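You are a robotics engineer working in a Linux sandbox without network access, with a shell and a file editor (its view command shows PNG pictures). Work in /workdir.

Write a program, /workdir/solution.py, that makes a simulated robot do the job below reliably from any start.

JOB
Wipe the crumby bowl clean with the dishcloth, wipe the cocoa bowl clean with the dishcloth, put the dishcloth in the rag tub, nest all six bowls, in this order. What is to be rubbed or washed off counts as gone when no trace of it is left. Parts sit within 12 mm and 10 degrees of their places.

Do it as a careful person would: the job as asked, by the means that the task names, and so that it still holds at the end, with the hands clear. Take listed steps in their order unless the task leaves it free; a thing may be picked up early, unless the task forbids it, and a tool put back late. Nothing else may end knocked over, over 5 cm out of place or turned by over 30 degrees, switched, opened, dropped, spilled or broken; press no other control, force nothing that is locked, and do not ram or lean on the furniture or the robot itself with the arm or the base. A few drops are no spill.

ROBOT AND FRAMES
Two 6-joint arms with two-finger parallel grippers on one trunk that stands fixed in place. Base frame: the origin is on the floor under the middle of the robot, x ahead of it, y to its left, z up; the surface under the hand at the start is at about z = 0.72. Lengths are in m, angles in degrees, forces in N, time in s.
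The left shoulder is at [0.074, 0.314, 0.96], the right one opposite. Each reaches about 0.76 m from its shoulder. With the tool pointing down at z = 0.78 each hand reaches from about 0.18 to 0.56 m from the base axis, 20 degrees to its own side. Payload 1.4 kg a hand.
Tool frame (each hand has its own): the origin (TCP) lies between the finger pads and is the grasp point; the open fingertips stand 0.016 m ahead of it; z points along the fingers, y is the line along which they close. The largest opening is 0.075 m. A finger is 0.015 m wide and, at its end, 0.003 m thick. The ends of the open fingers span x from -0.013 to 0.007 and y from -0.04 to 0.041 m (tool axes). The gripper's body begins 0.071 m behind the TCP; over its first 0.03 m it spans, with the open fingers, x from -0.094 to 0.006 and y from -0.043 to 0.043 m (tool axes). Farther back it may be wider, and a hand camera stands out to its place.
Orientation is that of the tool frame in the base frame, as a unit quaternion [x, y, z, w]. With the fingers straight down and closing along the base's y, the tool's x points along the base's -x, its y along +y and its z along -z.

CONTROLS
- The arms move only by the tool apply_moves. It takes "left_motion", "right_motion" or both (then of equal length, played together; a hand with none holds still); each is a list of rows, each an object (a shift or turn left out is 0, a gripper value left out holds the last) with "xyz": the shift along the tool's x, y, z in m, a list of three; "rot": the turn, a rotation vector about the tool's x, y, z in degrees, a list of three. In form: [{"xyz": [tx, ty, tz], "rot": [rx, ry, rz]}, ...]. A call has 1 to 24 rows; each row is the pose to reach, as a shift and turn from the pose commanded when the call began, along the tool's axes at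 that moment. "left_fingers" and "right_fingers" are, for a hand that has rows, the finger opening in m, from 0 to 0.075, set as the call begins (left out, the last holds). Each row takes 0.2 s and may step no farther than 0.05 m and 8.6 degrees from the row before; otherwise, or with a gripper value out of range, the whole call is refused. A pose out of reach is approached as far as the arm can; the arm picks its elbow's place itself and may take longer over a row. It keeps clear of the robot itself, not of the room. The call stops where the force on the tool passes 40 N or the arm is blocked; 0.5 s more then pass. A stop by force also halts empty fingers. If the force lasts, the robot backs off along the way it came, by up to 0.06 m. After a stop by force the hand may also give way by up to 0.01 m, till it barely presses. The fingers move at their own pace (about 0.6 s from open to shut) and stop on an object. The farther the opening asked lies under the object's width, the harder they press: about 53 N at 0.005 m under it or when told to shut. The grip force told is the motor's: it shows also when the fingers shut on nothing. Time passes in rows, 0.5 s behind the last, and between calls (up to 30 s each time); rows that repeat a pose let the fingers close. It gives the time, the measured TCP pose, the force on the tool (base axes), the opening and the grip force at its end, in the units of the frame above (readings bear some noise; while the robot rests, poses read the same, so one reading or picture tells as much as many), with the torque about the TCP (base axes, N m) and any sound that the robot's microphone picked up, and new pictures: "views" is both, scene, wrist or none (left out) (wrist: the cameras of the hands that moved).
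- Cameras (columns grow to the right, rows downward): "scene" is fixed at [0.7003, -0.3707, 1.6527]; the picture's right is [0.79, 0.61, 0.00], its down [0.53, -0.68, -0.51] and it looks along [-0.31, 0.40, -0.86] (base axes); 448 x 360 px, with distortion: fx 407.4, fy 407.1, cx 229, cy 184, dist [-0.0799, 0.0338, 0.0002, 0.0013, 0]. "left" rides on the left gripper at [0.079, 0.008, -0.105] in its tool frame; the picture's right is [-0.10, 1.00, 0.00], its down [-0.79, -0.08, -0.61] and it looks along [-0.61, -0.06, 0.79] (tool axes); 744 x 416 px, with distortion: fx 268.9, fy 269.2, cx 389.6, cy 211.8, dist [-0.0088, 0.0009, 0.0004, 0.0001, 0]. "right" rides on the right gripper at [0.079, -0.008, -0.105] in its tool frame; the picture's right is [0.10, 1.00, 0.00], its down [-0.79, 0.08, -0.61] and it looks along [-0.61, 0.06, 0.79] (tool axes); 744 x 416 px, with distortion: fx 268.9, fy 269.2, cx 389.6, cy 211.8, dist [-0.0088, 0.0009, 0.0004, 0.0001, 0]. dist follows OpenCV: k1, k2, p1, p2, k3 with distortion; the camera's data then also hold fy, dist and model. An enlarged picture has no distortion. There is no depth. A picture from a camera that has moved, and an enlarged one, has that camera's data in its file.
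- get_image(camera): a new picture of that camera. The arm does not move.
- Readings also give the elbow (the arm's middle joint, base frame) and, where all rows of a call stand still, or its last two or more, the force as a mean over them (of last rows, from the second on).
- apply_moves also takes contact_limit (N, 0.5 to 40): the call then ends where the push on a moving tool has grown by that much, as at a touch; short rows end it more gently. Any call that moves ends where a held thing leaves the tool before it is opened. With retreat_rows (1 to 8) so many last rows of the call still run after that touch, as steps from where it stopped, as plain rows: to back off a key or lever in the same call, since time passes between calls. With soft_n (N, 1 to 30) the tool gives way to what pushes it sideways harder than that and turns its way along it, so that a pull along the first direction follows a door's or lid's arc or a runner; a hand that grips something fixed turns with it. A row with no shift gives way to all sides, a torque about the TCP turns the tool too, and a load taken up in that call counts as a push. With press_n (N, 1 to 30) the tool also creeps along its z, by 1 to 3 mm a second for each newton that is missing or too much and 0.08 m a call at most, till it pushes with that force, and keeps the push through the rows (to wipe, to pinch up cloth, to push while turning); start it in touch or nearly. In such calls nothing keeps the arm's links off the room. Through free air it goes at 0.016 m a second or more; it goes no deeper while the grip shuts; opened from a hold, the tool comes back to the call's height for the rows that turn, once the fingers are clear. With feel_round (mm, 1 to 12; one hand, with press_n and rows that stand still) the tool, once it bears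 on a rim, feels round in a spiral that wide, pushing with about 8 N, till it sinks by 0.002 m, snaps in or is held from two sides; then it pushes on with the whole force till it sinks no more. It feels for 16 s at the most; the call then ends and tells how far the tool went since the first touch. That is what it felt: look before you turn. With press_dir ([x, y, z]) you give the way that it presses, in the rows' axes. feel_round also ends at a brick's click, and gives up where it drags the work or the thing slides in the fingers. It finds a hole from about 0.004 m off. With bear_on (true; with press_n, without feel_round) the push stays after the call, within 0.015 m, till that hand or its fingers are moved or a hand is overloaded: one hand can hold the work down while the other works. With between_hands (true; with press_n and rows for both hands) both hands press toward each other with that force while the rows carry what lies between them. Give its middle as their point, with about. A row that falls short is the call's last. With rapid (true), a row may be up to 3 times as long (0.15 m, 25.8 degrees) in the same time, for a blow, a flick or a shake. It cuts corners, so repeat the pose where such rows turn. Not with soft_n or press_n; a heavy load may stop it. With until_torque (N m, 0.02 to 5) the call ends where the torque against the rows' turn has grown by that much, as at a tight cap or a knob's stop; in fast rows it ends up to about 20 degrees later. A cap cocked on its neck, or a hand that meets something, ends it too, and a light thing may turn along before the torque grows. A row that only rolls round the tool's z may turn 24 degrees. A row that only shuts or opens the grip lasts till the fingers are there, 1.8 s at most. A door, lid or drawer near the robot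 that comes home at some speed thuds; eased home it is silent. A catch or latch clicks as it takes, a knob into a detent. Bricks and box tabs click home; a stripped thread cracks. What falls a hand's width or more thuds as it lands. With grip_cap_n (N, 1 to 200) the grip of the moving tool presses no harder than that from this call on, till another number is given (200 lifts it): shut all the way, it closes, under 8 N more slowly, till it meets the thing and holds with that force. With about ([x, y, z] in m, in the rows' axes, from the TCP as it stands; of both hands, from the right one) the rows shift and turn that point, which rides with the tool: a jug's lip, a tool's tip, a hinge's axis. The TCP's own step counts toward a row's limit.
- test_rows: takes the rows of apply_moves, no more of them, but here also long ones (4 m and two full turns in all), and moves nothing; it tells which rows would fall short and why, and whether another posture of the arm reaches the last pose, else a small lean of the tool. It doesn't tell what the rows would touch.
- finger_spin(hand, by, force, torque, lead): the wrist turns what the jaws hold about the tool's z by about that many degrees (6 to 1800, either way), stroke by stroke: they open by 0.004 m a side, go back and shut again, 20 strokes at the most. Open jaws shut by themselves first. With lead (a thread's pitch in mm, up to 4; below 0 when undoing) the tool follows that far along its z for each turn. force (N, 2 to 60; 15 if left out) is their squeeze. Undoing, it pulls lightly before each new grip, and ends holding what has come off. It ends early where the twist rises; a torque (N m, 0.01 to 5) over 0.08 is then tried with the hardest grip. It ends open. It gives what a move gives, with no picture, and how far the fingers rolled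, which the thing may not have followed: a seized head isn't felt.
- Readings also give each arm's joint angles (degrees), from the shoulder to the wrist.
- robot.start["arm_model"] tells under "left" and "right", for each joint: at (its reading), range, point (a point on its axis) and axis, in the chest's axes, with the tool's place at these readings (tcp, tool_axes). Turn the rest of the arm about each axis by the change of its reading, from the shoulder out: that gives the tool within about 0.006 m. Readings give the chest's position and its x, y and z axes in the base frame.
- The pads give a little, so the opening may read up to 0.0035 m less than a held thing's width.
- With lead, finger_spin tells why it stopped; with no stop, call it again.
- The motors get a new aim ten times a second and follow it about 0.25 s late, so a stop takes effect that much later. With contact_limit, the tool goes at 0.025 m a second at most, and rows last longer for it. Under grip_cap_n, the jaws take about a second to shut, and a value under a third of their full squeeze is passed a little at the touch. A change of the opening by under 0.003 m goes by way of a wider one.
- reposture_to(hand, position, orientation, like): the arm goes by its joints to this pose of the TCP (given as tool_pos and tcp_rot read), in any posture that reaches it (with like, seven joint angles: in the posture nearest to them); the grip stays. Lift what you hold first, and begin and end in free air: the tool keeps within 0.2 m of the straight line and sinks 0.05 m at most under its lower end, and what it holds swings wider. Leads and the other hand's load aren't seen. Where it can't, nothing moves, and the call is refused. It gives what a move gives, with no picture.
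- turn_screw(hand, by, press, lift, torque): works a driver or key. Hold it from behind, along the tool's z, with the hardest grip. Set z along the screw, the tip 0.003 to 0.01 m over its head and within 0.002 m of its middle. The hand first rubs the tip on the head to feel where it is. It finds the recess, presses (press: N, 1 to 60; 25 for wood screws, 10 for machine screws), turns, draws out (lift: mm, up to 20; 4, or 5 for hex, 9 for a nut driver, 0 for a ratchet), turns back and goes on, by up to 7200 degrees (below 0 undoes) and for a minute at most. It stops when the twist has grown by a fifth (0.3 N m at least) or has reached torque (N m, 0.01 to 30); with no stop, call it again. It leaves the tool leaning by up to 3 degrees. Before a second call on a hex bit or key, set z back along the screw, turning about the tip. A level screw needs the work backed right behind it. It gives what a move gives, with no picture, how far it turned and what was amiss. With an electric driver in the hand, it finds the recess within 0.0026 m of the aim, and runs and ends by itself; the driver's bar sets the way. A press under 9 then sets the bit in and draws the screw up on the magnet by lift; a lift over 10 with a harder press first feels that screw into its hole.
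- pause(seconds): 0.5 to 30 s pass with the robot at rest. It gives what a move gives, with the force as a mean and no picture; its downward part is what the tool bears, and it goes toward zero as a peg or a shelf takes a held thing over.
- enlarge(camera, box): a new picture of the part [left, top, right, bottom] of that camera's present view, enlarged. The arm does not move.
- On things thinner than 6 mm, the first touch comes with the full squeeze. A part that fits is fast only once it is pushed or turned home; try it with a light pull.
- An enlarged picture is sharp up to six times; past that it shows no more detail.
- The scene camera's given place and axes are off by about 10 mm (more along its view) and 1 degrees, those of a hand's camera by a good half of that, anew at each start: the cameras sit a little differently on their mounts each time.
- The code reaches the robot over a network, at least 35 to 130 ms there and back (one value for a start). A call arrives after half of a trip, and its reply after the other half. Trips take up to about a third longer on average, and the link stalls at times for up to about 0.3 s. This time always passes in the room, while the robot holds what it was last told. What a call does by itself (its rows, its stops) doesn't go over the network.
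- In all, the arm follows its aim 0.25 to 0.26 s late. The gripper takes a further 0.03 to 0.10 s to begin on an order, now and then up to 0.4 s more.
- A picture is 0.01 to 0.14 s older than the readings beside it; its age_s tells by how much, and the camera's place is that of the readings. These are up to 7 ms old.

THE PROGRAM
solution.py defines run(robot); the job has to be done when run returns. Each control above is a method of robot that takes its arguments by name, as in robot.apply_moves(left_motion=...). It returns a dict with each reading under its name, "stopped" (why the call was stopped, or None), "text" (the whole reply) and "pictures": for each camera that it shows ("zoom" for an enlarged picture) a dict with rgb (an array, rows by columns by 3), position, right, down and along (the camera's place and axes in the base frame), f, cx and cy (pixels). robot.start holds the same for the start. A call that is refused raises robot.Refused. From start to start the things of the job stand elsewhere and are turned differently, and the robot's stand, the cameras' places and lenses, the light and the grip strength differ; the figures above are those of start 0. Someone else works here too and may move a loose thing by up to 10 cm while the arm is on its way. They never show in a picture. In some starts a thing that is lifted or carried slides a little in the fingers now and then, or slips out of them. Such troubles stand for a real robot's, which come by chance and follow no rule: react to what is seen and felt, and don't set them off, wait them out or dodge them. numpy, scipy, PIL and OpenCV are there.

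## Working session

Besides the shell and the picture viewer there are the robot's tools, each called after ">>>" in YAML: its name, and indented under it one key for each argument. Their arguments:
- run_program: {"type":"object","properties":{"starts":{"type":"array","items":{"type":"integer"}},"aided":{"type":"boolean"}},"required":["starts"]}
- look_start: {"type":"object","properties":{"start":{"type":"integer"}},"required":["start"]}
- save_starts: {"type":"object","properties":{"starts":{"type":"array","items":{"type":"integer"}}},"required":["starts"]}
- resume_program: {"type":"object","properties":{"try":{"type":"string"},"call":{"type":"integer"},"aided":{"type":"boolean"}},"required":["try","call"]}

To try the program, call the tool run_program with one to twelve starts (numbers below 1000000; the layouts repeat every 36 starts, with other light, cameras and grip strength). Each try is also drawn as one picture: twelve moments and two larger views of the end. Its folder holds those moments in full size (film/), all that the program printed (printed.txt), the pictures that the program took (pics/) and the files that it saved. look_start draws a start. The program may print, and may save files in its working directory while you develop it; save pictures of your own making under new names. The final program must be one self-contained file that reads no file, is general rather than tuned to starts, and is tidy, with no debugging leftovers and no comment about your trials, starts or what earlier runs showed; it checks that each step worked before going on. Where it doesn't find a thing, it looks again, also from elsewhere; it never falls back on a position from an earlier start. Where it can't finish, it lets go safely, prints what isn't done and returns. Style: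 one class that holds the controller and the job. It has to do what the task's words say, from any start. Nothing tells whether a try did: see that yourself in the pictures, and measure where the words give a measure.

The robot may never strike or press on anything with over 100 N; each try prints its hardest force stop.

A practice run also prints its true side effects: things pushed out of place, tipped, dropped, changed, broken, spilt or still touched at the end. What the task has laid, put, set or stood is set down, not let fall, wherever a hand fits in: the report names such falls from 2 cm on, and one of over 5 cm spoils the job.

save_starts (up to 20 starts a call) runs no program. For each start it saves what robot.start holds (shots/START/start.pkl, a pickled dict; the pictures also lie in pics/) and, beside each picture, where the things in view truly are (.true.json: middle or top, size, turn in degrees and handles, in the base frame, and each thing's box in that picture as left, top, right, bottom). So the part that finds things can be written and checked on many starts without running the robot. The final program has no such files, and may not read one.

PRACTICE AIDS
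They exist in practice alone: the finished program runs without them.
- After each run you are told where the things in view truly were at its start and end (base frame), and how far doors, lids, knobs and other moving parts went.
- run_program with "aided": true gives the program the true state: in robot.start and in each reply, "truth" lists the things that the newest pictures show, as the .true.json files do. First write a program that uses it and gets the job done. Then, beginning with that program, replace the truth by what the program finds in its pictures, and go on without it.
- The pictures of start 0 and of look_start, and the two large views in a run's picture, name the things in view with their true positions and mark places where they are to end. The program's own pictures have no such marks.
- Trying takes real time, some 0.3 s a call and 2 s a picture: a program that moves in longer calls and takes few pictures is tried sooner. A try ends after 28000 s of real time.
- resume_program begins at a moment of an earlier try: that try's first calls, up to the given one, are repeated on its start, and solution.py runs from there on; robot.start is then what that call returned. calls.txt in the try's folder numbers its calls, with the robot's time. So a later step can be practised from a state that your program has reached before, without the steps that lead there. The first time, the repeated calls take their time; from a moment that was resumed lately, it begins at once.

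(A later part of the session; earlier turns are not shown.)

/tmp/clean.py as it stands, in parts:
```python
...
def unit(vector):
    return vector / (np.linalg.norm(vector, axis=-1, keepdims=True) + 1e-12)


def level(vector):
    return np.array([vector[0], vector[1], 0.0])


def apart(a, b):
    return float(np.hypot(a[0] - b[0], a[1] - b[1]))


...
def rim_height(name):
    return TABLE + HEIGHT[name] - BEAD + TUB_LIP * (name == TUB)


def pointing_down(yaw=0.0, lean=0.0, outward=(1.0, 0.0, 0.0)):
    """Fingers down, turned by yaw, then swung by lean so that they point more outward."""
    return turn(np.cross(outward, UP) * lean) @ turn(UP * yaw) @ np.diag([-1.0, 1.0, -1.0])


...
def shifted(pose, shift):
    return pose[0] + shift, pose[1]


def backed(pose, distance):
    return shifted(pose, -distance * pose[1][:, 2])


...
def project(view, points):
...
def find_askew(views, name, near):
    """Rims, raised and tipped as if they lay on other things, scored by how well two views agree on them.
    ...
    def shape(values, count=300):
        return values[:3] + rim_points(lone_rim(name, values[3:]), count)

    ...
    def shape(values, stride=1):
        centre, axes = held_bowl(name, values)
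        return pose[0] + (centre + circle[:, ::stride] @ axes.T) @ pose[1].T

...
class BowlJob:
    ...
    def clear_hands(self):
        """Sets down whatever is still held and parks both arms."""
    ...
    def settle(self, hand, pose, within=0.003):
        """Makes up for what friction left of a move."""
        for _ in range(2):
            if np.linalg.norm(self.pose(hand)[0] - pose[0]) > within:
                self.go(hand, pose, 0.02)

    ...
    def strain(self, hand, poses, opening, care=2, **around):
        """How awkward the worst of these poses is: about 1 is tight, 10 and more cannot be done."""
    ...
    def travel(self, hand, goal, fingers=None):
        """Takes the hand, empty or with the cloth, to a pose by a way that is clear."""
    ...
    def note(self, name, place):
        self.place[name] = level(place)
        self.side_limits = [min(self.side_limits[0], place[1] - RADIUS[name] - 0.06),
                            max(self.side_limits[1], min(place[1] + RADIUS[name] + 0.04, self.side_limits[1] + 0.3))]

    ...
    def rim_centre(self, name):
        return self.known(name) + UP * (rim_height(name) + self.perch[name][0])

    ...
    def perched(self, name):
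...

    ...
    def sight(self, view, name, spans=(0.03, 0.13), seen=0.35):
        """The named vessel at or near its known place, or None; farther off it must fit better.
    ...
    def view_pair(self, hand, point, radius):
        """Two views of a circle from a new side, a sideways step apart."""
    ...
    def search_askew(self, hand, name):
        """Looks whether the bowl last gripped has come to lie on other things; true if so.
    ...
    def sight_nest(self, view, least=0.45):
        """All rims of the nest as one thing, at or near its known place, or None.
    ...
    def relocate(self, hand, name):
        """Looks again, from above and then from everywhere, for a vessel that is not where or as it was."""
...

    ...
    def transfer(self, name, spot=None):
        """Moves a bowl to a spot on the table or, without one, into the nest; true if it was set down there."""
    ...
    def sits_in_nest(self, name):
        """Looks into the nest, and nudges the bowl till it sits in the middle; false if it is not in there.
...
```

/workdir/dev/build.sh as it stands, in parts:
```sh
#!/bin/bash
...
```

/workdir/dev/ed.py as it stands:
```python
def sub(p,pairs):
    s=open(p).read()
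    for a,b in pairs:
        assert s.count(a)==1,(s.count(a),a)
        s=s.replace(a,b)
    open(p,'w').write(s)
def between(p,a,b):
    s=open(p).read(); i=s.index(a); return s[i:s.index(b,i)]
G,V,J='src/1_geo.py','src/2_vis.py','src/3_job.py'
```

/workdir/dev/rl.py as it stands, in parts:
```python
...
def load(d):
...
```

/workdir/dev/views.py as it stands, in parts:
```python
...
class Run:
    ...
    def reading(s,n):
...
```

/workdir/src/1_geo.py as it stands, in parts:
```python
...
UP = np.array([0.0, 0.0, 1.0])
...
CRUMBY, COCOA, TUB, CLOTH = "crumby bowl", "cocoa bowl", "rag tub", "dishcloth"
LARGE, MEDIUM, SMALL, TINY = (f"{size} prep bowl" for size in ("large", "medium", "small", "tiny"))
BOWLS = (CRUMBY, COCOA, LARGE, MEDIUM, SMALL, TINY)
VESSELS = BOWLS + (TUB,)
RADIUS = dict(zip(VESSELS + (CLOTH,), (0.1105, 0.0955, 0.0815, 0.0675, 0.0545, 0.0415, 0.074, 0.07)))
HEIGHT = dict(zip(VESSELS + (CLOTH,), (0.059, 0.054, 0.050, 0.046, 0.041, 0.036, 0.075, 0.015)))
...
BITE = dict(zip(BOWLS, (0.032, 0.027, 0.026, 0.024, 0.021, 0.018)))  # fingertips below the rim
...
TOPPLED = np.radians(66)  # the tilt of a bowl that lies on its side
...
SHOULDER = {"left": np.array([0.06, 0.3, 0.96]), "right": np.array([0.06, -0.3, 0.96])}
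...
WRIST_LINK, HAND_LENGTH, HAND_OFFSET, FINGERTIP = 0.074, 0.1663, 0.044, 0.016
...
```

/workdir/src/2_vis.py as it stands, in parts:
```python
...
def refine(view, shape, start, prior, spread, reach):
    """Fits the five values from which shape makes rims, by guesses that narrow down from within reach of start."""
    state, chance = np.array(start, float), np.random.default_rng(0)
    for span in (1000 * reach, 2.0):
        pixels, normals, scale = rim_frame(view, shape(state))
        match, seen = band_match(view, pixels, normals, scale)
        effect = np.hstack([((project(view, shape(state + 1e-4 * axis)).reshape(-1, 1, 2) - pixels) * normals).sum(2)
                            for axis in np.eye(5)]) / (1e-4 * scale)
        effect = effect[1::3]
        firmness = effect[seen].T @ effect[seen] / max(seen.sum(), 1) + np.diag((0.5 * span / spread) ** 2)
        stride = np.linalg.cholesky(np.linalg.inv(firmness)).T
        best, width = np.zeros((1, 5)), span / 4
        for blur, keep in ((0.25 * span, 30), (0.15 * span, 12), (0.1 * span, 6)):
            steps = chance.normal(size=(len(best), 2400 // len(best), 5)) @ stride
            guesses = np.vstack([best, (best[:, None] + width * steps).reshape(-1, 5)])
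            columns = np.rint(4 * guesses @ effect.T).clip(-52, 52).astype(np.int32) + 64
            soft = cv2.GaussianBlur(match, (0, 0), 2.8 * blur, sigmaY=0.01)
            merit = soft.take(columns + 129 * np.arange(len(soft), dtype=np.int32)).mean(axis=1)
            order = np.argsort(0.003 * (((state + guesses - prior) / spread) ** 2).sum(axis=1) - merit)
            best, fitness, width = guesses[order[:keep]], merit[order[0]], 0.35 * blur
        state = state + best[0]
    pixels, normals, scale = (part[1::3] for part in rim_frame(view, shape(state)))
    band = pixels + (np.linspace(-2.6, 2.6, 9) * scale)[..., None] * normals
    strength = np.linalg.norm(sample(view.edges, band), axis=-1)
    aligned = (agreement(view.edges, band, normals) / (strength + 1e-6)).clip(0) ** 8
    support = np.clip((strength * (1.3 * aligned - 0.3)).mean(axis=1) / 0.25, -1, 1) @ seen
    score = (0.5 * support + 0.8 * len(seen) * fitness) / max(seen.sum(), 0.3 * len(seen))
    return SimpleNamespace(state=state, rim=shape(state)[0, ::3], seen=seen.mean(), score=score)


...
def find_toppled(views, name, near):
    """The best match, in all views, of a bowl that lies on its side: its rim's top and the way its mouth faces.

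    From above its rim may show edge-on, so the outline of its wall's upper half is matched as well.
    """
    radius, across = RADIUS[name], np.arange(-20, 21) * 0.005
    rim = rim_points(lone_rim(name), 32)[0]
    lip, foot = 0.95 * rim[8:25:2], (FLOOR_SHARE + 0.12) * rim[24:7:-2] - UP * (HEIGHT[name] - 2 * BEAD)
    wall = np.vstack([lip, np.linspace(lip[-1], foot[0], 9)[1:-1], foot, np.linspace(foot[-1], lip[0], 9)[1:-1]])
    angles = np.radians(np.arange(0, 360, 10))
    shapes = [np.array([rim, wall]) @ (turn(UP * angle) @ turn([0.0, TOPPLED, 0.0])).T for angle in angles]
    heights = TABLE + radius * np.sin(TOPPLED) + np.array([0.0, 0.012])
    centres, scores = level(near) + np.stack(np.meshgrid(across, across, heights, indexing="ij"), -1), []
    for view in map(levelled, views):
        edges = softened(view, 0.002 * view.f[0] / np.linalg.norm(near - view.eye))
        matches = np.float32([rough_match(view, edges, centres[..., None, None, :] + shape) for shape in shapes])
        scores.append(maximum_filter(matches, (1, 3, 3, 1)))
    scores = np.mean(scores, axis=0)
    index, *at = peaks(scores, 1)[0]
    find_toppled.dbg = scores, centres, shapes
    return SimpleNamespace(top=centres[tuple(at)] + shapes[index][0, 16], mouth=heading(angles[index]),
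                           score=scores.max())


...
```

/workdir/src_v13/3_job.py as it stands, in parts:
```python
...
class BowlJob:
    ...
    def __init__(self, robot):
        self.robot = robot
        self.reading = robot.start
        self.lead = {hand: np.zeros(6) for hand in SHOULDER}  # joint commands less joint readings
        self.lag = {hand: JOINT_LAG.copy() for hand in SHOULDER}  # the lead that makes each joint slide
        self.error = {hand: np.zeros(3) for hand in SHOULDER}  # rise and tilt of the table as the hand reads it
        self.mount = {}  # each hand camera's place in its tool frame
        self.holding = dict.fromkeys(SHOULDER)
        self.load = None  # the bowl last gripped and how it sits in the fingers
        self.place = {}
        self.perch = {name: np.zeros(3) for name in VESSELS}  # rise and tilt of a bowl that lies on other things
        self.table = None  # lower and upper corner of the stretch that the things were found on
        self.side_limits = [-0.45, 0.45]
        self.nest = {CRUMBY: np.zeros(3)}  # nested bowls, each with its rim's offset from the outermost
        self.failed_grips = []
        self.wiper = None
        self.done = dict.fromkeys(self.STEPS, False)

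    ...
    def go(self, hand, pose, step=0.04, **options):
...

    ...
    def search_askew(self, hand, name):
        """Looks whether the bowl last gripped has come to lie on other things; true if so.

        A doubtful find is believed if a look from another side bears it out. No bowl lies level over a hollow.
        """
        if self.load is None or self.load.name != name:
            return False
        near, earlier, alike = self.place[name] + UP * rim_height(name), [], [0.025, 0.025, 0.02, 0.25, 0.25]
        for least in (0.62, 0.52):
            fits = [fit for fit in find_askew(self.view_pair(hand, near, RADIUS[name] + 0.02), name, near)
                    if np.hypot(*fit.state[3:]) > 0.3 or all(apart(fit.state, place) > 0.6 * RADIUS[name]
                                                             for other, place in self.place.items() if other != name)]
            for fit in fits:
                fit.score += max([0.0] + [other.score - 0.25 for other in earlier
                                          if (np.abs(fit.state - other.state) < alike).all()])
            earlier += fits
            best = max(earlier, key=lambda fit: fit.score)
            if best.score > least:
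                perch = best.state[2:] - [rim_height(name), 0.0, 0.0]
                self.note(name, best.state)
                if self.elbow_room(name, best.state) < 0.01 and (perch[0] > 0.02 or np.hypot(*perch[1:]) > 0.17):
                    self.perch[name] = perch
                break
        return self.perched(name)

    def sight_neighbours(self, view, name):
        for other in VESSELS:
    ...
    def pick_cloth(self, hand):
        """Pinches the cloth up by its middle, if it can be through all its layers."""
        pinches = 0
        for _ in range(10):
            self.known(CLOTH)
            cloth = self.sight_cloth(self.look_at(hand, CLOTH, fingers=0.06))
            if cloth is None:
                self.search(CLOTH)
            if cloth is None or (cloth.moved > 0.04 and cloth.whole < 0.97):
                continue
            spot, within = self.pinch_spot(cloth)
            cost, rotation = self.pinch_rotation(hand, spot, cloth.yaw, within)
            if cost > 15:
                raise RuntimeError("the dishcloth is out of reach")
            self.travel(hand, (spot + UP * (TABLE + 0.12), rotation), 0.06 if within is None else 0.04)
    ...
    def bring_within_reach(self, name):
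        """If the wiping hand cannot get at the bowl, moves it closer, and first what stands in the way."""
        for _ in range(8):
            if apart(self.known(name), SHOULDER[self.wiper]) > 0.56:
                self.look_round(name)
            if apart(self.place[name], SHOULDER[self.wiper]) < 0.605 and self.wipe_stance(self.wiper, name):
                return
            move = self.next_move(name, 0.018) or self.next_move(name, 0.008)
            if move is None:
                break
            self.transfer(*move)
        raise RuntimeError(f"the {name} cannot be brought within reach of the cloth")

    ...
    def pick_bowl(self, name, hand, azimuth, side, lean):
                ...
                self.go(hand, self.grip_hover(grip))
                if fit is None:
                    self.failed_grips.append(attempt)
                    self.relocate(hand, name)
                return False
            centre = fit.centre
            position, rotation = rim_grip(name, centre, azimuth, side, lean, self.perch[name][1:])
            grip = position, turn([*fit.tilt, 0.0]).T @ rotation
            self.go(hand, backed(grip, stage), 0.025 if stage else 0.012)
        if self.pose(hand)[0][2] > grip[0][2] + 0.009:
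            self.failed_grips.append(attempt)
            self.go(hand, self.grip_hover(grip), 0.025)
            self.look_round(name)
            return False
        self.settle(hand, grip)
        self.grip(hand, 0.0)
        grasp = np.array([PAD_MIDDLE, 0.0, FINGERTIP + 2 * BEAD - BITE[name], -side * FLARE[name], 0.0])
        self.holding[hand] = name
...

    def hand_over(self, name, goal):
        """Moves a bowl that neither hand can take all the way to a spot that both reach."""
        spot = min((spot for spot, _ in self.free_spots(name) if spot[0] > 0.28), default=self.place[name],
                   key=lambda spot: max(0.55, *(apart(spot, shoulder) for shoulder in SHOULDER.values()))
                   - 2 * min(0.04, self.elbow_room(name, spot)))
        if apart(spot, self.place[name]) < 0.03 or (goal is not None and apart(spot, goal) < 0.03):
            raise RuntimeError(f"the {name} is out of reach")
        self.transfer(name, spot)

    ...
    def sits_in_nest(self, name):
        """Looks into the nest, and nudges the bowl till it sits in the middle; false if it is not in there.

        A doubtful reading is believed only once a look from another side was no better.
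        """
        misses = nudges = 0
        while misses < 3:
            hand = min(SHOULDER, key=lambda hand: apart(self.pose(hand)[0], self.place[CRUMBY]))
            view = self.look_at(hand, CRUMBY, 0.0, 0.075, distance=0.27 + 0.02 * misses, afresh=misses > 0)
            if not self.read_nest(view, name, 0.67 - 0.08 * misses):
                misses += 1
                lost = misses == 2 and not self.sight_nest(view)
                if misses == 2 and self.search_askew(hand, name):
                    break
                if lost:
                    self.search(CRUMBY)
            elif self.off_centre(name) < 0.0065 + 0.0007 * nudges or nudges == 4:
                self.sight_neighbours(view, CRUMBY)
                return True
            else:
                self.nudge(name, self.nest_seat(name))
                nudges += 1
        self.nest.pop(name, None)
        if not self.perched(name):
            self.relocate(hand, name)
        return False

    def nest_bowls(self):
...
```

```bash
cd /workdir; PYTHONPATH=dev python - <<'E'
from ed import *
sub(V,[('''    find_toppled.dbg = scores, centres, shapes
''',''),
('''    return SimpleNamespace(state=state, rim=shape(state)[0, ::3], seen=seen.mean(), score=score)
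''','''    rims = shape(state)[:, ::3]
    return SimpleNamespace(state=state, rims=rims, rim=rims[0], seen=seen.mean(), score=score)
''')])
sub(J,[('''        """Looks whether the bowl last gripped has come to lie on other things; true if so.
''','''        """Looks whether the bowl last reached for has come to lie on other things or on its side; true if so.
'''),
('''        if self.load is None or self.load.name != name:
            return False
        near, earlier, alike = self.place[name] + UP * rim_height(name), [], [0.025, 0.025, 0.02, 0.25, 0.25]
        for least in (0.62, 0.52):
            fits = [fit for fit in find_askew(self.view_pair(hand, near, RADIUS[name] + 0.02), name, near)
''','''        if name != self.handled:
            return False
        near, views, earlier, alike = self.place[name] + UP * rim_height(name), [], [], [0.025, 0.025, 0.02, 0.25, 0.25]
        for least in (0.62, 0.52):
            views += self.view_pair(hand, near, RADIUS[name] + 0.02)
            fits = [fit for fit in find_askew(views[-2:], name, near)
'''),
('''                    self.perch[name] = perch
                break
        return self.perched(name)
''','''                    self.perch[name] = perch
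                if self.perched(name) or np.hypot(*perch[1:]) < 0.7 * TOPPLED:
                    return self.perched(name)
        return self.set_upright(name, views)
'''),
('''        self.load = None  # the bowl last gripped and how it sits in the fingers
''','''        self.handled = None  # the bowl that the fingers last went down on
        self.load = None  # the bowl last gripped and how it sits in the fingers
'''),
('''            self.go(hand, backed(grip, stage), 0.025 if stage else 0.012)
''','''            if not stage and abs((self.pose(hand)[0] - position) @ rotation[:, 1]) > 0.006:
                self.settle(hand, backed(grip, BITE[name] + 0.012), 0.006)
            self.go(hand, backed(grip, stage), 0.025 if stage else 0.012)
        self.handled = name
'''),
('''    def hand_over(self''','''    def set_upright(self, name, views):
        """If the views show the bowl on its side, tips it back onto its foot with the shut fingers; true if so."""
        others, options = [other for other in VESSELS if other != name and other not in self.nest], []
        for view in views:
            for fit in filter(None, [self.sight_nest(view)] + [self.sight(view, other, (0.03,)) for other in others]):
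                cv2.polylines(view.edges, project(view, fit.rims).astype(np.int32), True, (0, 0), 8)
        lying = find_toppled(views, name, self.rim_centre(name))
        for hand, yaw, lean in product(SHOULDER, np.radians(np.arange(0, 360, 15)), np.radians((0, 12, 24, 36, 48))):
            rotation = pointing_down(yaw, lean, unit(level(lying.top - SHOULDER[hand])))
            touch = lying.top + UP * (self.error[hand][0] - 0.02) - FINGERTIP * rotation[:, 2], rotation
            stroke = [shifted(touch, ahead * lying.mouth + lift * UP)
                      for ahead, lift in ((0.03, 0.06), (0.03, 0.0), (-0.03, 0.0), (-0.03, 0.07))]
            cost = self.strain(hand, stroke, 0.0, ignore=(name,)) + 4 * lean + abs(rotation[:, 0] @ lying.mouth)
            options.append((cost, len(options), hand, stroke))
        cost, _, hand, stroke = min(options)
        if lying.score < 0.22 or cost > 12:
            return False
        self.travel(hand, stroke[0], 0.0)
        for pose in stroke[1:]:
            self.go(hand, pose, 0.008)
        self.note(name, lying.top - 0.7 * RADIUS[name] * lying.mouth)
        return True

    def hand_over(self'''),
('''        misses = nudges = 0
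        while misses < 3:
''','''        misses, nudges, askew = 0, 0, False
        while misses < 3 and not askew:
'''),
('''                if misses == 2 and self.search_askew(hand, name):
                    break
                if lost:
''','''                askew = misses == 2 and self.search_askew(hand, name)
                if lost and not askew:
'''),
('''        if not self.perched(name):
            self.relocate(hand, name)
        return False
''','''        if not askew:
            self.relocate(hand, name)
        return False
'''),
('''            for _ in range(8):
                seated = self.transfer(name)
                fallen_in = not self.perched(name) and apart(self.place[name], self.place[CRUMBY]) < RADIUS[CRUMBY]
                if (seated or fallen_in) and self.sits_in_nest(name):
''','''            for _ in range(10):
                fallen_in = not self.perched(name) and apart(self.place[name], self.place[CRUMBY]) < RADIUS[CRUMBY]
                if (fallen_in or self.transfer(name)) and self.sits_in_nest(name):
''')])
E
grep calibrate runs/038_start240/dbg.txt
cat > dev/x_top.py <<'E'
def _top(job):
    """resumes with five bowls nested and the tiny one on its side"""
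    first = job.pose('left')[0][0] < 0.45
    job.mount = ({'left': np.array([.0833, .0117, -.109]), 'right': np.array([.0835, -.0066, -.1002])} if first else MOUNT240)
    c, o, t, tub = (([.495, .099], [(4,3),(6,0),(2,-2),(5,0)], [.383, .263], [.705, -.187]) if first else ([.563, .139], [(2,-3),(1,-2),(0,3),(0,6)], [.536, .146], [.624, -.142]))
    job.nest = {n: np.array([x/1000, y/1000, HEIGHT[n]-HEIGHT[CRUMBY]+k*.002]) for k, (n, (x, y)) in enumerate(zip(BOWLS, [(0,0)]+o))}
    for n in job.nest: job.note(n, c)
    job.note(TINY, t); job.note(TUB, tub); job.handled = name = TINY; job.table = np.array([.37, -.33, 0]), np.array([.8, .5, 0]); job.side_limits = [-.45, .6]
    try:
        for _ in range(4):
            fallen_in = not job.perched(name) and apart(job.place[name], job.place[CRUMBY]) < RADIUS[CRUMBY]
            if (fallen_in or job.transfer(name)) and job.sits_in_nest(name):
                print('nested'); break
    except (RuntimeError, job.robot.Refused) as trouble:
        print('STOP', trouble)
    job.clear_hands()
_EXPERIMENT = _top
_TRACED += ['search_askew', 'set_upright']
_ft = find_toppled
def find_toppled(*a):
    r = _ft(*a); print('   TOPPLED', np.round(r.top, 3), np.round(r.mouth, 2), round(float(r.score), 3), file=_dbg); return r
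E
```

```text
5-5 t5 calibrate right -> None [87.946, -12.217, -110.019]
10-10 t14 calibrate left -> None [72.896, 6.057, -100.83]
```

```bash
cd /workdir; PYTHONPATH=dev python - <<'E'
from ed import *
sub(J,[('''[other for other in VESSELS if other != name and other not in self.nest], []''','''[other for other in self.place if other not in (name, CLOTH, *self.nest)], []''')])
sub('dev/x_top.py',[("job.pose('left')[0][0] < 0.45","job.reading['time'] > 330"),("MOUNT240","{'left': np.array([.0729, .0061, -.1008]), 'right': np.array([.0879, -.0122, -.11])}")])
E
dev/build.sh dev dev/x_top.py
```

```text
loads
```

>>> resume_program:
  try: "042_start368"
  call: 251
  aided: true

```text
start 368: the program ran to its end; ended at 382 s after 36 calls; force stops 0; side effects: none; picture: runs/045_start368/film.png
truly, at the start (base frame, m): dishcloth middle [0.415, -0.298, 0.725]; crumby bowl middle [0.563, 0.09, 0.75], turned -90.0 degrees; cocoa bowl middle [0.416, -0.116, 0.747], turned -90.0 degrees; rag tub top [0.705, -0.187, 0.724], turned -86.0 degrees; prep bowl middle [0.466, 0.294, 0.745], turned -94.0 degrees; prep bowl middle [0.794, 0.249, 0.743], turned 47.0 degrees; prep bowl middle [0.466, 0.464, 0.74], turned 18.0 degrees; prep bowl middle [0.391, 0.064, 0.738], turned -84.0 degrees
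truly, at the end (base frame, m): dishcloth middle [0.711, -0.187, 0.736]; crumby bowl middle [0.495, 0.099, 0.75], turned -70.0 degrees; cocoa bowl middle [0.499, 0.102, 0.749], turned -90.0 degrees; rag tub top [0.705, -0.187, 0.724], turned -86.0 degrees; prep bowl middle [0.501, 0.099, 0.749], turned -107.0 degrees; prep bowl middle [0.497, 0.097, 0.749], turned 54.0 degrees; prep bowl middle [0.498, 0.101, 0.749], turned -13.0 degrees; prep bowl middle [0.498, 0.097, 0.749], turned -83.0 degrees
nested
```

>>> resume_program:
  try: "038_start240"
  call: 210
  aided: true

```text
start 240: the program ran to its end; ended at 384 s after 28 calls; force stops 0; side effects: none; picture: runs/046_start240/film.png
truly, at the start (base frame, m): dishcloth middle [0.415, -0.248, 0.725]; crumby bowl middle [0.563, 0.14, 0.75], turned -90.0 degrees; cocoa bowl middle [0.42, -0.069, 0.747], turned -87.0 degrees; rag tub top [0.624, -0.142, 0.724], turned -78.0 degrees; prep bowl middle [0.427, 0.365, 0.745], turned -90.0 degrees; prep bowl middle [0.661, 0.399, 0.743], turned 27.0 degrees; prep bowl middle [0.433, 0.538, 0.74], turned 96.0 degrees; prep bowl middle [0.381, 0.201, 0.738], turned -110.0 degrees; rag tub middle [0.624, -0.142, 0.758], turned -78.0 degrees
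truly, at the end (base frame, m): dishcloth middle [0.415, -0.248, 0.725]; crumby bowl middle [0.563, 0.139, 0.75], turned -90.0 degrees; cocoa bowl middle [0.565, 0.136, 0.749], turned -98.0 degrees; rag tub top [0.624, -0.142, 0.724], turned -78.0 degrees; prep bowl middle [0.564, 0.137, 0.749], turned -108.0 degrees; prep bowl middle [0.562, 0.142, 0.749], turned 19.0 degrees; prep bowl middle [0.56, 0.145, 0.749], turned 61.0 degrees; prep bowl middle [0.562, 0.144, 0.749], turned -117.0 degrees; pastry box left lid wing middle [0.429, -0.634, 0.721], turned to 0.0 degrees (shut 90.0, open 0.0); pastry box lid flap middle [0.52, -0.541, 0.721], turned to 0.0 degrees (shut 90.0, open 0.0)
truly, parts that move: pastry box lid flap turns from 90 (shut) to 0 (open) degrees: 0 at the start, 0 to 0 on the way, 0 at the end; pastry box left lid wing turns from 90 (shut) to 0 (open) degrees: 0 at the start, 0 to 0 on the way, 0 at the end
nested
```

```bash
cd /workdir; for d in $(ls -d runs/04[5-9]*); do echo == $d; [ -f $d/dbg.txt ] && cut -c1-190 $d/dbg.txt | head -70; done
```

```text
== runs/045_start368
0-0 t341 plan_grip tiny prep bowl -> (left, 3.403, -1, 0.332) 
0-1 t343 move left -> True err[0.0, -1.2, 1.7] z0.8578 w0.0322 
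2-2 t343 sight tiny prep bowl -> fit[378.8, 271.7, 757.0] tilt[0.5, -2.9] s0.48 v1.00 err[-7.2, 3.7, -11.0] E0,0.0,0.0
2-3 t344 move left -> True err[-2.6, 2.3, -3.2] z0.7924 w0.0322 
4-4 t344 sight tiny prep bowl -> fit[382.4, 271.2, 749.6] tilt[1.7, -1.9] s0.41 v0.84 err[-3.6, 3.2, -18.4] E0,0.0,0.0
4-5 t346 move left -> True err[0.9, -0.2, 2.1] z0.7518 w0.0322 
6-7 t349 move left -> True err[0.7, -1.1, 1.6] z0.7777 w0.0002 
7-7 t349 secure left -> False 
7-8 t350 move left -> True err[0.5, 0.2, 0.5] z0.8282 w0.0002 
7-8 t350 put_aside left -> None 
0-8 t350 pick_bowl tiny prep bowl left 3.403 -1 0.332 -> False 
0-8 t350 transfer tiny prep bowl -> False 
8-8 t350 plan_grip tiny prep bowl -> (left, 2.094, 1, 0.332) 
8-9 t354 move left -> True err[-2.0, -2.4, -2.6] z0.8535 w0.0317 
10-10 t354 sight tiny prep bowl -> fit[419.8, 256.7, 752.9] tilt[0.5, 1.2] s0.77 v0.87 err[-3.2, 0.7, -1.1] E-0,0.2,0.5
10-11 t356 move left -> True err[-3.0, -1.8, 1.9] z0.7925 w0.0317 
12-12 t356 sight tiny prep bowl -> fit[422.7, 255.1, 752.4] tilt[1.0, 0.4] s0.79 v0.84 err[-0.3, -0.9, -1.6] E-1,0.5,0.4
12-13 t357 move left -> True err[1.4, 2.9, -0.7] z0.7518 w0.0317 
13-14 t358 move left -> True err[0.8, -0.0, -0.4] z0.7521 w0.0317 
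15-16 t361 move left -> True err[-1.3, 0.1, -3.7] z0.7739 w0.0075 
17-17 t361 sight_held left -> None p[-7.3, 0.2, 2.1] a[-21.5, 0.4] w0.0075 F51.8
8-17 t361 pick_bowl tiny prep bowl left 2.094 1 0.332 -> True 
17-19 t364 move left -> True err[-0.9, -1.2, 1.1] z0.8431 w0.0069 
17-19 t364 carry left -> True 
20-20 t364 sight_held left -> None p[-5.5, 0.1, 8.3] a[-31.1, 5.1] w0.0069 F51.7
20-21 t366 move left -> True err[-0.5, 1.3, -0.1] z0.8545 w0.0069 
22-22 t366 sight_held left -> None p[-5.1, 0.0, 6.9] a[-31.8, 4.4] w0.0069 F52.1
22-22 t366 sight_nest -> fit[492.3, 97.5, 778.2] tilt[1.1, 1.5] s0.82 v0.62 err[-2.7, -1.5, 0.7] E-0,0.7,0.9
22-22 t366 seat_pose left -> fit[492.3, 97.5, 778.2] tilt[1.1, 1.5] s0.82 v0.62 err[-2.7, -1.5, 0.7]
22-23 t367 move left -> True err[1.7, 2.7, 0.5] z0.8304 w0.0069 
24-24 t367 sight_held left -> None p[-4.8, 0.6, 5.0] a[-32.5, 4.1] w0.0069 F52.1
24-24 t367 seat_pose left -> fit[494.6, 99.1, 776.8] tilt[0.9, 1.2] s0.83 v0.55 err[-0.4, 0.1, -0.7]
24-25 t369 move left -> True err[-0.5, -0.2, 0.8] z0.8 w0.0069 
26-26 t369 sight_held left -> None p[-3.8, 0.1, 5.9] a[-28.4, 2.5] w0.0069 F51.7
26-26 t369 seat_pose left -> fit[495.5, 98.2, 777.1] tilt[0.7, 0.7] s0.75 v0.52 err[0.5, -0.8, -0.4]
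26-27 t370 move left -> True err[-0.1, 0.8, 1.6] z0.786 w0.0069 
28-28 t370 sight_held left -> None p[-5.3, 0.3, 8.8] a[-29.7, 6.0] w0.0069 F51.9
28-28 t370 seat_pose left -> fit[494.5, 96.8, 777.2] tilt[0.7, 0.1] s0.77 v0.61 err[-0.5, -2.2, -0.3]
28-29 t372 move left -> True err[-1.9, 1.2, -3.9] z0.7758 w0.0069 
29-30 t372 move left -> True err[-0.6, -0.2, 2.6] z0.7744 w0.0069 
30-31 t374 let_go left 0.016 -> None TRUE [0.495, 0.099] [4, 3, -1]t0 [6, 0, -1]t0 [2, -2, -1]t0 [4, 2, -1]t0 [3, -2, 0]t1
31-32 t375 move left -> True err[0.2, -0.7, -1.5] z0.7815 w0.0153 
32-33 t377 move left -> True err[-0.2, -1.4, 0.2] z0.84 w0.0153 
28-33 t377 set_down left -> None TRUE [0.495, 0.099] [4, 3, -1]t0 [6, 0, -1]t0 [2, -2, -1]t0 [3, 2, -1]t0 [3, -2, -1]t0
20-33 t377 seat left -> True 
8-33 t377 transfer tiny prep bowl -> True 
33-34 t379 move left -> True err[-3.3, -1.0, -0.7] z0.9078 w0.0752 
35-35 t379 read_nest tiny prep bowl 0.670 -> True [2, 1] [4, -2] [0, -4] [2, 0] [1, -4] TRUE [0.495, 0.099] [4, 3, -1]t0 [6, 0, -1]t0 [2, -2, -1]t0 [3, 2, -1]t0 [3, -2, -1]t0
33-35 t379 sits_in_nest tiny prep bowl -> True [2, 1] [4, -2] [0, -4] [2, 0] [1, -4] TRUE [0.495, 0.099] [4, 3, -1]t0 [6, 0, -1]t0 [2, -2, -1]t0 [3, 2, -1]t0 [3, -2, -1]t0
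35-36 t382 move left -> True err[3.0, 2.3, 3.3] z0.9833 w0.0752 
cpu 4
== runs/046_start240
0-1 t313 move left -> True err[-1.6, -2.5, -2.5] z0.9133 w0.075 
2-2 t313 read_nest tiny prep bowl 0.670 -> False [2, -3] [1, -2] [0, 3] [0, 6] TRUE [0.563, 0.139] [2, -3, -1]t0 [1, -2, -1]t0 [-1, 3, -1]t0 [-2, 6, -1]t0 [-15, 6, 13]t65
2-3 t322 move left -> True err[1.5, 3.2, -2.7] z0.9233 w0.075 
4-4 t322 read_nest tiny prep bowl 0.590 -> False [2, -3] [1, -2] [0, 3] [0, 6] TRUE [0.563, 0.139] [2, -3, -1]t0 [1, -2, -1]t0 [-1, 3, -1]t0 [-2, 6, -1]t0 [-15, 6, 13]t65
4-4 t322 sight_nest -> fit[562.3, 136.5, 782.4] tilt[1.8, 2.5] s0.75 v0.91 err[-0.7, -2.5, 4.9] E2,0.7,1.0
4-5 t330 move left -> True err[1.6, 0.4, 1.3] z0.9594 w0.075 
6-7 t332 move left -> True err[-1.6, 0.5, 2.1] z0.9602 w0.075 
8-9 t342 move left -> True err[1.0, -2.1, -2.7] z0.9521 w0.075 
10-11 t343 move left -> True err[1.0, -0.7, -3.1] z0.9517 w0.075 
12-12 t343 sight_nest -> fit[559.5, 137.5, 781.3] tilt[1.1, 3.0] s0.80 v0.92 err[-3.5, -1.5, 3.8] E3,0.9,1.8
12-12 t343 sight rag tub -> None  E3,0.9,1.8
12-12 t343 sight_nest -> fit[554.8, 136.8, 782.2] tilt[-0.0, 5.2] s0.78 v0.76 err[-8.2, -2.2, 4.7] E4,0.5,3.2
12-12 t343 sight rag tub -> None  E4,0.5,3.2
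12-12 t343 sight_nest -> fit[562.9, 137.7, 780.7] tilt[0.7, 3.1] s0.81 v0.96 err[-0.1, -1.3, 3.2] E4,0.6,3.1
12-12 t343 sight rag tub -> fit[626.7, -132.2, 807.3] tilt[0.5, 1.9] s1.06 v0.76 err[2.7, 9.8, 13.8] E6,0.6,2.6
12-12 t343 sight_nest -> fit[561.6, 137.4, 781.3] tilt[1.7, 2.4] s0.76 v0.90 err[-1.4, -1.6, 3.8] E5,1.0,2.5
12-12 t343 sight rag tub -> fit[625.4, -135.8, 805.9] tilt[1.1, 1.8] s1.05 v1.00 err[1.4, 6.2, 12.4] E6,1.0,2.2
   TOPPLED [0.545 0.144 0.806] [ 0.98 -0.17  0.  ] 0.272
12-13 t356 move left -> True err[0.2, -1.1, 3.5] z0.8715 w0.0 
13-14 t358 move left -> True err[-4.5, 0.0, -1.8] z0.8062 w0.0 
14-15 t360 move left -> True err[1.9, -0.8, 1.3] z0.8093 w0.0 
15-16 t363 move left -> True err[-0.9, 0.1, 0.4] z0.8784 w0.0 
12-16 t363 set_upright tiny prep bowl -> True 
4-16 t363 search_askew left tiny prep bowl -> True perch[0.0, 0.0, 0.0] at[0.517, 0.149, 0.0] TRUE[0.558, 0.146, 0.749] t0 
0-16 t363 sits_in_nest tiny prep bowl -> False [2, -3] [1, -2] [0, 3] [0, 6] TRUE [0.563, 0.139] [2, -3, -1]t0 [1, -2, -1]t0 [-1, 3, -1]t0 [-3, 6, -1]t0 [-5, 7, -1]t0
16-17 t364 move left -> True err[1.4, -0.5, -1.9] z0.9139 w0.0752 
18-18 t364 read_nest tiny prep bowl 0.670 -> True [0, -5] [0, -4] [-2, 0] [-4, 3] [-6, 4] TRUE [0.563, 0.139] [2, -3, -1]t0 [1, -2, -1]t0 [-1, 3, -1]t0 [-3, 6, -1]t0 [-5, 7, -1]t0
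18-20 t372 move left -> True err[-1.0, 1.4, 0.8] z0.8417 w0.0 
21-21 t372 sight_nest -> fit[561.8, 136.0, 781.8] tilt[1.6, 2.5] s0.88 v0.74 err[-1.2, -3.0, 4.3] E6,1.2,2.5
21-22 t374 move left -> True err[0.1, 0.4, -0.9] z0.7698 w0.0 
24-25 t378 move left -> True err[1.2, 0.8, 3.9] z0.8509 w0.0 
18-25 t378 nudge tiny prep bowl -> None TRUE [0.563, 0.139] [2, -3, -1]t0 [1, -2, -1]t0 [-1, 3, -1]t0 [-3, 6, -1]t0 [-1, 5, -1]t0
25-26 t379 move left -> True err[-2.0, 2.3, 0.4] z0.9137 w0.0744 
27-27 t379 read_nest tiny prep bowl 0.670 -> True [2, -3] [1, -2] [-1, 3] [-3, 6] [-1, 5] TRUE [0.563, 0.139] [2, -3, -1]t0 [1, -2, -1]t0 [-1, 3, -1]t0 [-3, 6, -1]t0 [-1, 5, -1]t0
27-27 t379 sight rag tub -> None  E6,1.1,2.3
16-27 t379 sits_in_nest tiny prep bowl -> True [2, -3] [1, -2] [-1, 3] [-3, 6] [-1, 5] TRUE [0.563, 0.139] [2, -3, -1]t0 [1, -2, -1]t0 [-1, 3, -1]t0 [-3, 6, -1]t0 [-1, 5, -1]t0
27-28 t384 move left -> True err[-0.4, -4.1, -5.4] z0.9746 w0.0744 
cpu 33
```

```bash
cd /workdir && ls && cat dev/build.sh && wc -l src/*.py && cat src/1_geo.py
```

```text
__pycache__
dev
pics
runs
shots
solution.py
src
src_v1
src_v10
src_v11
src_v12
src_v13
src_v2
src_v3
src_v4
src_v5
src_v6
src_v7
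src_v8
src_v9
start0
#!/bin/bash
# build.sh            clean solution ; build.sh dev [experiment.py]  with logging footer
cd /workdir; cat src/1_geo.py src/2_vis.py src/3_job.py > ${OUT:-solution.py}
if [ "$1" = dev ]; then
 { echo; echo "_EXPERIMENT = None; _SPY = False"; echo "_TRACED = [n for n in 'survey calibrate sight sight_nest sight_held move press pick_cloth wipe_stance rub traces_in cloth_in_tub plan_grip pick_bowl carry seat set_down transfer sits_in_nest put_aside search relocate bring_within_reach seat_pose let_go secure stand sight_cloth wipe stow_cloth look_round read_nest nudge make_room'.split() if hasattr(BowlJob, n)]"
 [ -n "$2" ] && cat $2; cat dev/foot.py; } >> ${OUT:-solution.py}
fi
python -m py_compile ${OUT:-solution.py}
D=$(mktemp -d); F=$(realpath ${OUT:-solution.py}); (cd $D && python -c "import runpy; runpy.run_path(\"$F\")" && echo loads)
   196 src/1_geo.py
   430 src/2_vis.py
  1203 src/3_job.py
  1829 total
"""Wipes two soiled bowls with the dishcloth, puts the cloth in the rag tub and nests six bowls.

Things are found with the hand cameras: a vessel by its rolled rim, the cloth by its colour.
A pose is a pair (position, rotation matrix) in the base frame.
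"""
from itertools import product
from types import SimpleNamespace

import cv2
import numpy as np
from scipy.ndimage import maximum_filter
from scipy.spatial.transform import Rotation

UP = np.array([0.0, 0.0, 1.0])
TABLE = 0.72

CRUMBY, COCOA, TUB, CLOTH = "crumby bowl", "cocoa bowl", "rag tub", "dishcloth"
LARGE, MEDIUM, SMALL, TINY = (f"{size} prep bowl" for size in ("large", "medium", "small", "tiny"))
BOWLS = (CRUMBY, COCOA, LARGE, MEDIUM, SMALL, TINY)
VESSELS = BOWLS + (TUB,)
RADIUS = dict(zip(VESSELS + (CLOTH,), (0.1105, 0.0955, 0.0815, 0.0675, 0.0545, 0.0415, 0.074, 0.07)))
HEIGHT = dict(zip(VESSELS + (CLOTH,), (0.059, 0.054, 0.050, 0.046, 0.041, 0.036, 0.075, 0.015)))
FLARE = dict(zip(BOWLS, np.radians((30, 29, 29, 25, 21, 19))))  # the wall's lean under the rim
BITE = dict(zip(BOWLS, (0.032, 0.027, 0.026, 0.024, 0.021, 0.018)))  # fingertips below the rim
INSET = dict(zip(BOWLS[1:], (0.0, 0.001, 0.0015, 0.002, 0.0065)))  # the finger's room when nesting
FLOOR_SHARE = 0.53  # a bowl's flat floor against its rim
SHEET = 0.002  # thickness of a bowl's floor
BEAD = 0.002  # radius of the roll at a rim
TOPPLED = np.radians(66)  # the tilt of a bowl that lies on its side
TUB_LIP = 0.005  # the tub's flat rim fits this much higher than a rolled one
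GLOSSY = 0.48  # log contrast inside a vessel that parts the steel bowls from the matt tub

SHOULDER = {"left": np.array([0.06, 0.3, 0.96]), "right": np.array([0.06, -0.3, 0.96])}
OTHER = {"left": "right", "right": "left"}
SHOULDER_OFFSET, UPPER_ARM, FOREARM, ELBOW_BEND = 0.02, 0.264, 0.2522, 0.2405
WRIST_LINK, HAND_LENGTH, HAND_OFFSET, FINGERTIP = 0.074, 0.1663, 0.044, 0.016
PAD_MIDDLE = -0.006  # along the tool's x
JOINT_LOW = np.radians([-100, -70, 14, -88, -88, -118])
JOINT_HIGH = np.radians([100, 118, 165, 88, 88, 118])
JOINT_LAG = np.radians([0.2, 0.85, 0.55, 0.55, 0.6, 0.45])  # friction holds a joint this far back
ROW_LIMITS = 0.049, 0.147  # the longest step and turn of one row
PLATFORM_FRONT, PLATFORM_BOTTOM, PLATFORM_TOP = 0.17, 0.82, 0.895


# ---------------------------------------------------------------- geometry

def turn(vector):
    return cv2.Rodrigues(np.asarray(vector, float))[0]


def turn_vector(matrix):
    return Rotation.from_matrix(matrix).as_rotvec()


def unit(vector):
    return vector / (np.linalg.norm(vector, axis=-1, keepdims=True) + 1e-12)


def level(vector):
    return np.array([vector[0], vector[1], 0.0])


def apart(a, b):
    return float(np.hypot(a[0] - b[0], a[1] - b[1]))


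def heading(angle):
    return np.array([np.cos(angle), np.sin(angle), 0.0])


def ring(count):
    angle = np.linspace(0, 2 * np.pi, count, endpoint=False)
    return np.column_stack([np.cos(angle), np.sin(angle), np.zeros(count)])


def righting(normal):
    """The smallest turn that points this direction straight up, as a rotation vector."""
    return unit(np.cross(normal, UP)) * np.arccos(np.clip(normal[2], -1, 1))


def rim_height(name):
    return TABLE + HEIGHT[name] - BEAD + TUB_LIP * (name == TUB)


def pointing_down(yaw=0.0, lean=0.0, outward=(1.0, 0.0, 0.0)):
    """Fingers down, turned by yaw, then swung by lean so that they point more outward."""
    return turn(np.cross(outward, UP) * lean) @ turn(UP * yaw) @ np.diag([-1.0, 1.0, -1.0])


def rim_grip(name, centre, azimuth, side, lean, tilt=(0.0, 0.0)):
    """Pose with one finger inside and one outside the wall of a bowl with this rim centre and tilt.

    Fingers that lean more than the wall are set lower, so that both stand equally far from it.
    """
    out = heading(azimuth)
    along = -(np.cos(lean) * UP + np.sin(lean) * out)
    closing = side * (np.cos(lean) * out - np.sin(lean) * UP)
    rotation = np.column_stack([np.cross(closing, along), closing, along])
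    top, tipped = out * (RADIUS[name] - 1.5 * BEAD) + UP * BEAD, turn([*tilt, 0.0])
    lower = 0.5 * side * BITE[name] * np.sin(lean - FLARE[name])
    return centre + tipped @ (top + rotation @ [-PAD_MIDDLE, lower, BITE[name] - FINGERTIP]), tipped @ rotation


def held_bowl(name, grasp):
    """Rim centre and axes of a held bowl in the tool frame.

    The grasp is the rim's point between the fingers, the wall's flare (signed by its side) and the pitch.
    """
    axes = turn([0.0, grasp[4], 0.0]) @ turn([grasp[3], 0.0, 0.0]) @ np.diag([-1.0, 1.0, -1.0])
    return grasp[:3] + np.sign(grasp[3]) * (RADIUS[name] - BEAD) * axes[:, 1], axes


def shifted(pose, shift):
    return pose[0] + shift, pose[1]


def backed(pose, distance):
    return shifted(pose, -distance * pose[1][:, 2])


def line(start, end, step=0.04, turn_step=0.12):
    """Evenly spaced poses after start, up to end."""
    spin = turn_vector(start[1].T @ end[1])
    count = int(max(np.linalg.norm(end[0] - start[0]) / step, np.linalg.norm(spin) / turn_step)) + 1
    return [(start[0] + (end[0] - start[0]) * t, start[1] @ turn(spin * t)) for t in np.arange(1, count + 1) / count]


def posture(hand, pose):
    """Joint angles for a pose, the arm's length to spare, and the two wrist points."""
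    position, rotation = pose
    along = rotation[:, 2]
    wrist = position - HAND_LENGTH * along - HAND_OFFSET * rotation[:, 0]
    reach = wrist - SHOULDER[hand]
    azimuth = np.arctan2(reach[1], reach[0])
    out, side = heading(azimuth), heading(azimuth + np.pi / 2)
    pitch = np.arctan2(-along[2], along @ out)
    link = WRIST_LINK * (np.cos(pitch) * out - np.sin(pitch) * UP)
    ahead, above = (reach - link) @ out - SHOULDER_OFFSET, (reach - link)[2]
    spare = UPPER_ARM + FOREARM - np.hypot(ahead, above)
    span = UPPER_ARM + FOREARM - min(max(spare, 1e-6), 0.48)
    shoulder = (np.pi / 2 - np.arctan2(above, ahead)
                - np.arccos((UPPER_ARM ** 2 + span ** 2 - FOREARM ** 2) / (2 * UPPER_ARM * span)))
    elbow = ELBOW_BEND + np.arccos((span ** 2 - UPPER_ARM ** 2 - FOREARM ** 2) / (2 * UPPER_ARM * FOREARM))
    unrolled = -np.sin(pitch) * out - np.cos(pitch) * UP
    angles = np.array([azimuth, shoulder, elbow, pitch - shoulder - elbow + np.pi / 2,
                       np.arcsin(np.clip(along @ side, -1, 1)),
                       np.arctan2(-unrolled @ rotation[:, 1], unrolled @ rotation[:, 0])])
    return SimpleNamespace(angles=angles, spare=spare, wrist=wrist, knuckle=wrist - link,
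                           motor=wrist - 0.05 * unrolled)


def pose_of(hand, angles):
    azimuth, shoulder, elbow, bend, swing, roll = angles
    out, side = heading(azimuth), heading(azimuth + np.pi / 2)
    forearm, pitch = shoulder + elbow - ELBOW_BEND, shoulder + elbow + bend - np.pi / 2
    link = np.cos(pitch) * out - np.sin(pitch) * UP
    wrist = (SHOULDER[hand] + SHOULDER_OFFSET * out + WRIST_LINK * link
             + UPPER_ARM * (np.sin(shoulder) * out + np.cos(shoulder) * UP)
             + FOREARM * (np.sin(forearm) * out + np.cos(forearm) * UP))
    along = np.cos(swing) * link + np.sin(swing) * side
    across = turn(along * roll) @ (-np.sin(pitch) * out - np.cos(pitch) * UP)
    return (wrist + HAND_LENGTH * along + HAND_OFFSET * across,
            np.column_stack([across, np.cross(along, across), along]))


def freedom(hand, pose):
    """Degrees left to the nearest joint stop; the arm's full stretch counts 1 degree to 2 mm."""
    arm = posture(hand, pose)
    stops = np.minimum(arm.angles - JOINT_LOW, JOINT_HIGH - arm.angles)
    stops[2] = JOINT_HIGH[2] - arm.angles[2]
    return min(np.degrees(stops.min()), arm.spare * 500)


def sweep(hand, start, end):
    """Like line, but the hand turns the way its joints allow, and keeps within their reach."""
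    first, last = posture(hand, start).angles, posture(hand, end).angles
    fine = [(start[0] + (end[0] - start[0]) * t, pose_of(hand, first + (last - first) * t)[1])
            for t in np.linspace(0, 1, 9)]
    spin = sum(np.linalg.norm(turn_vector(a[1].T @ b[1])) for a, b in zip(fine, fine[1:]))
    count = int(max(np.linalg.norm(end[0] - start[0]) / 0.04, spin / 0.125)) + 1
    return [(start[0] + (end[0] - start[0]) * t, pose_of(hand, first + (last - first) * t)[1])
            for t in np.arange(1, count + 1) / count]


def hand_balls(hand, pose, opening):
    """Balls (centres and radii) that stand in for the fingers, the camera and the wrist."""
    local = [[x, side * (opening / 2 + thickness), FINGERTIP - 0.078 * share, 0.0]
             for share, thickness in ((0.2, 0.006), (0.4, 0.01), (0.6, 0.018), (0.8, 0.025), (1.0, 0.033))
             for side in (-1, 1) for x in (0.007 - 0.011 * share, -0.013 - 0.05 * share)]
    local += [[x, y, -0.072, 0.0] for x in (0.006, -0.044, -0.094) for y in (-0.045, 0.0, 0.045)]
    local = np.array(local + [[0.085, 0.0, -0.107, 0.018], [0.04, 0.0, -0.115, 0.012]])
    arm = posture(hand, pose)
    return (np.vstack([pose[0] + local[:, :3] @ pose[1].T, arm.wrist, arm.knuckle, arm.motor]),
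            np.r_[local[:, 3], 0.05, 0.05, 0.04])
```

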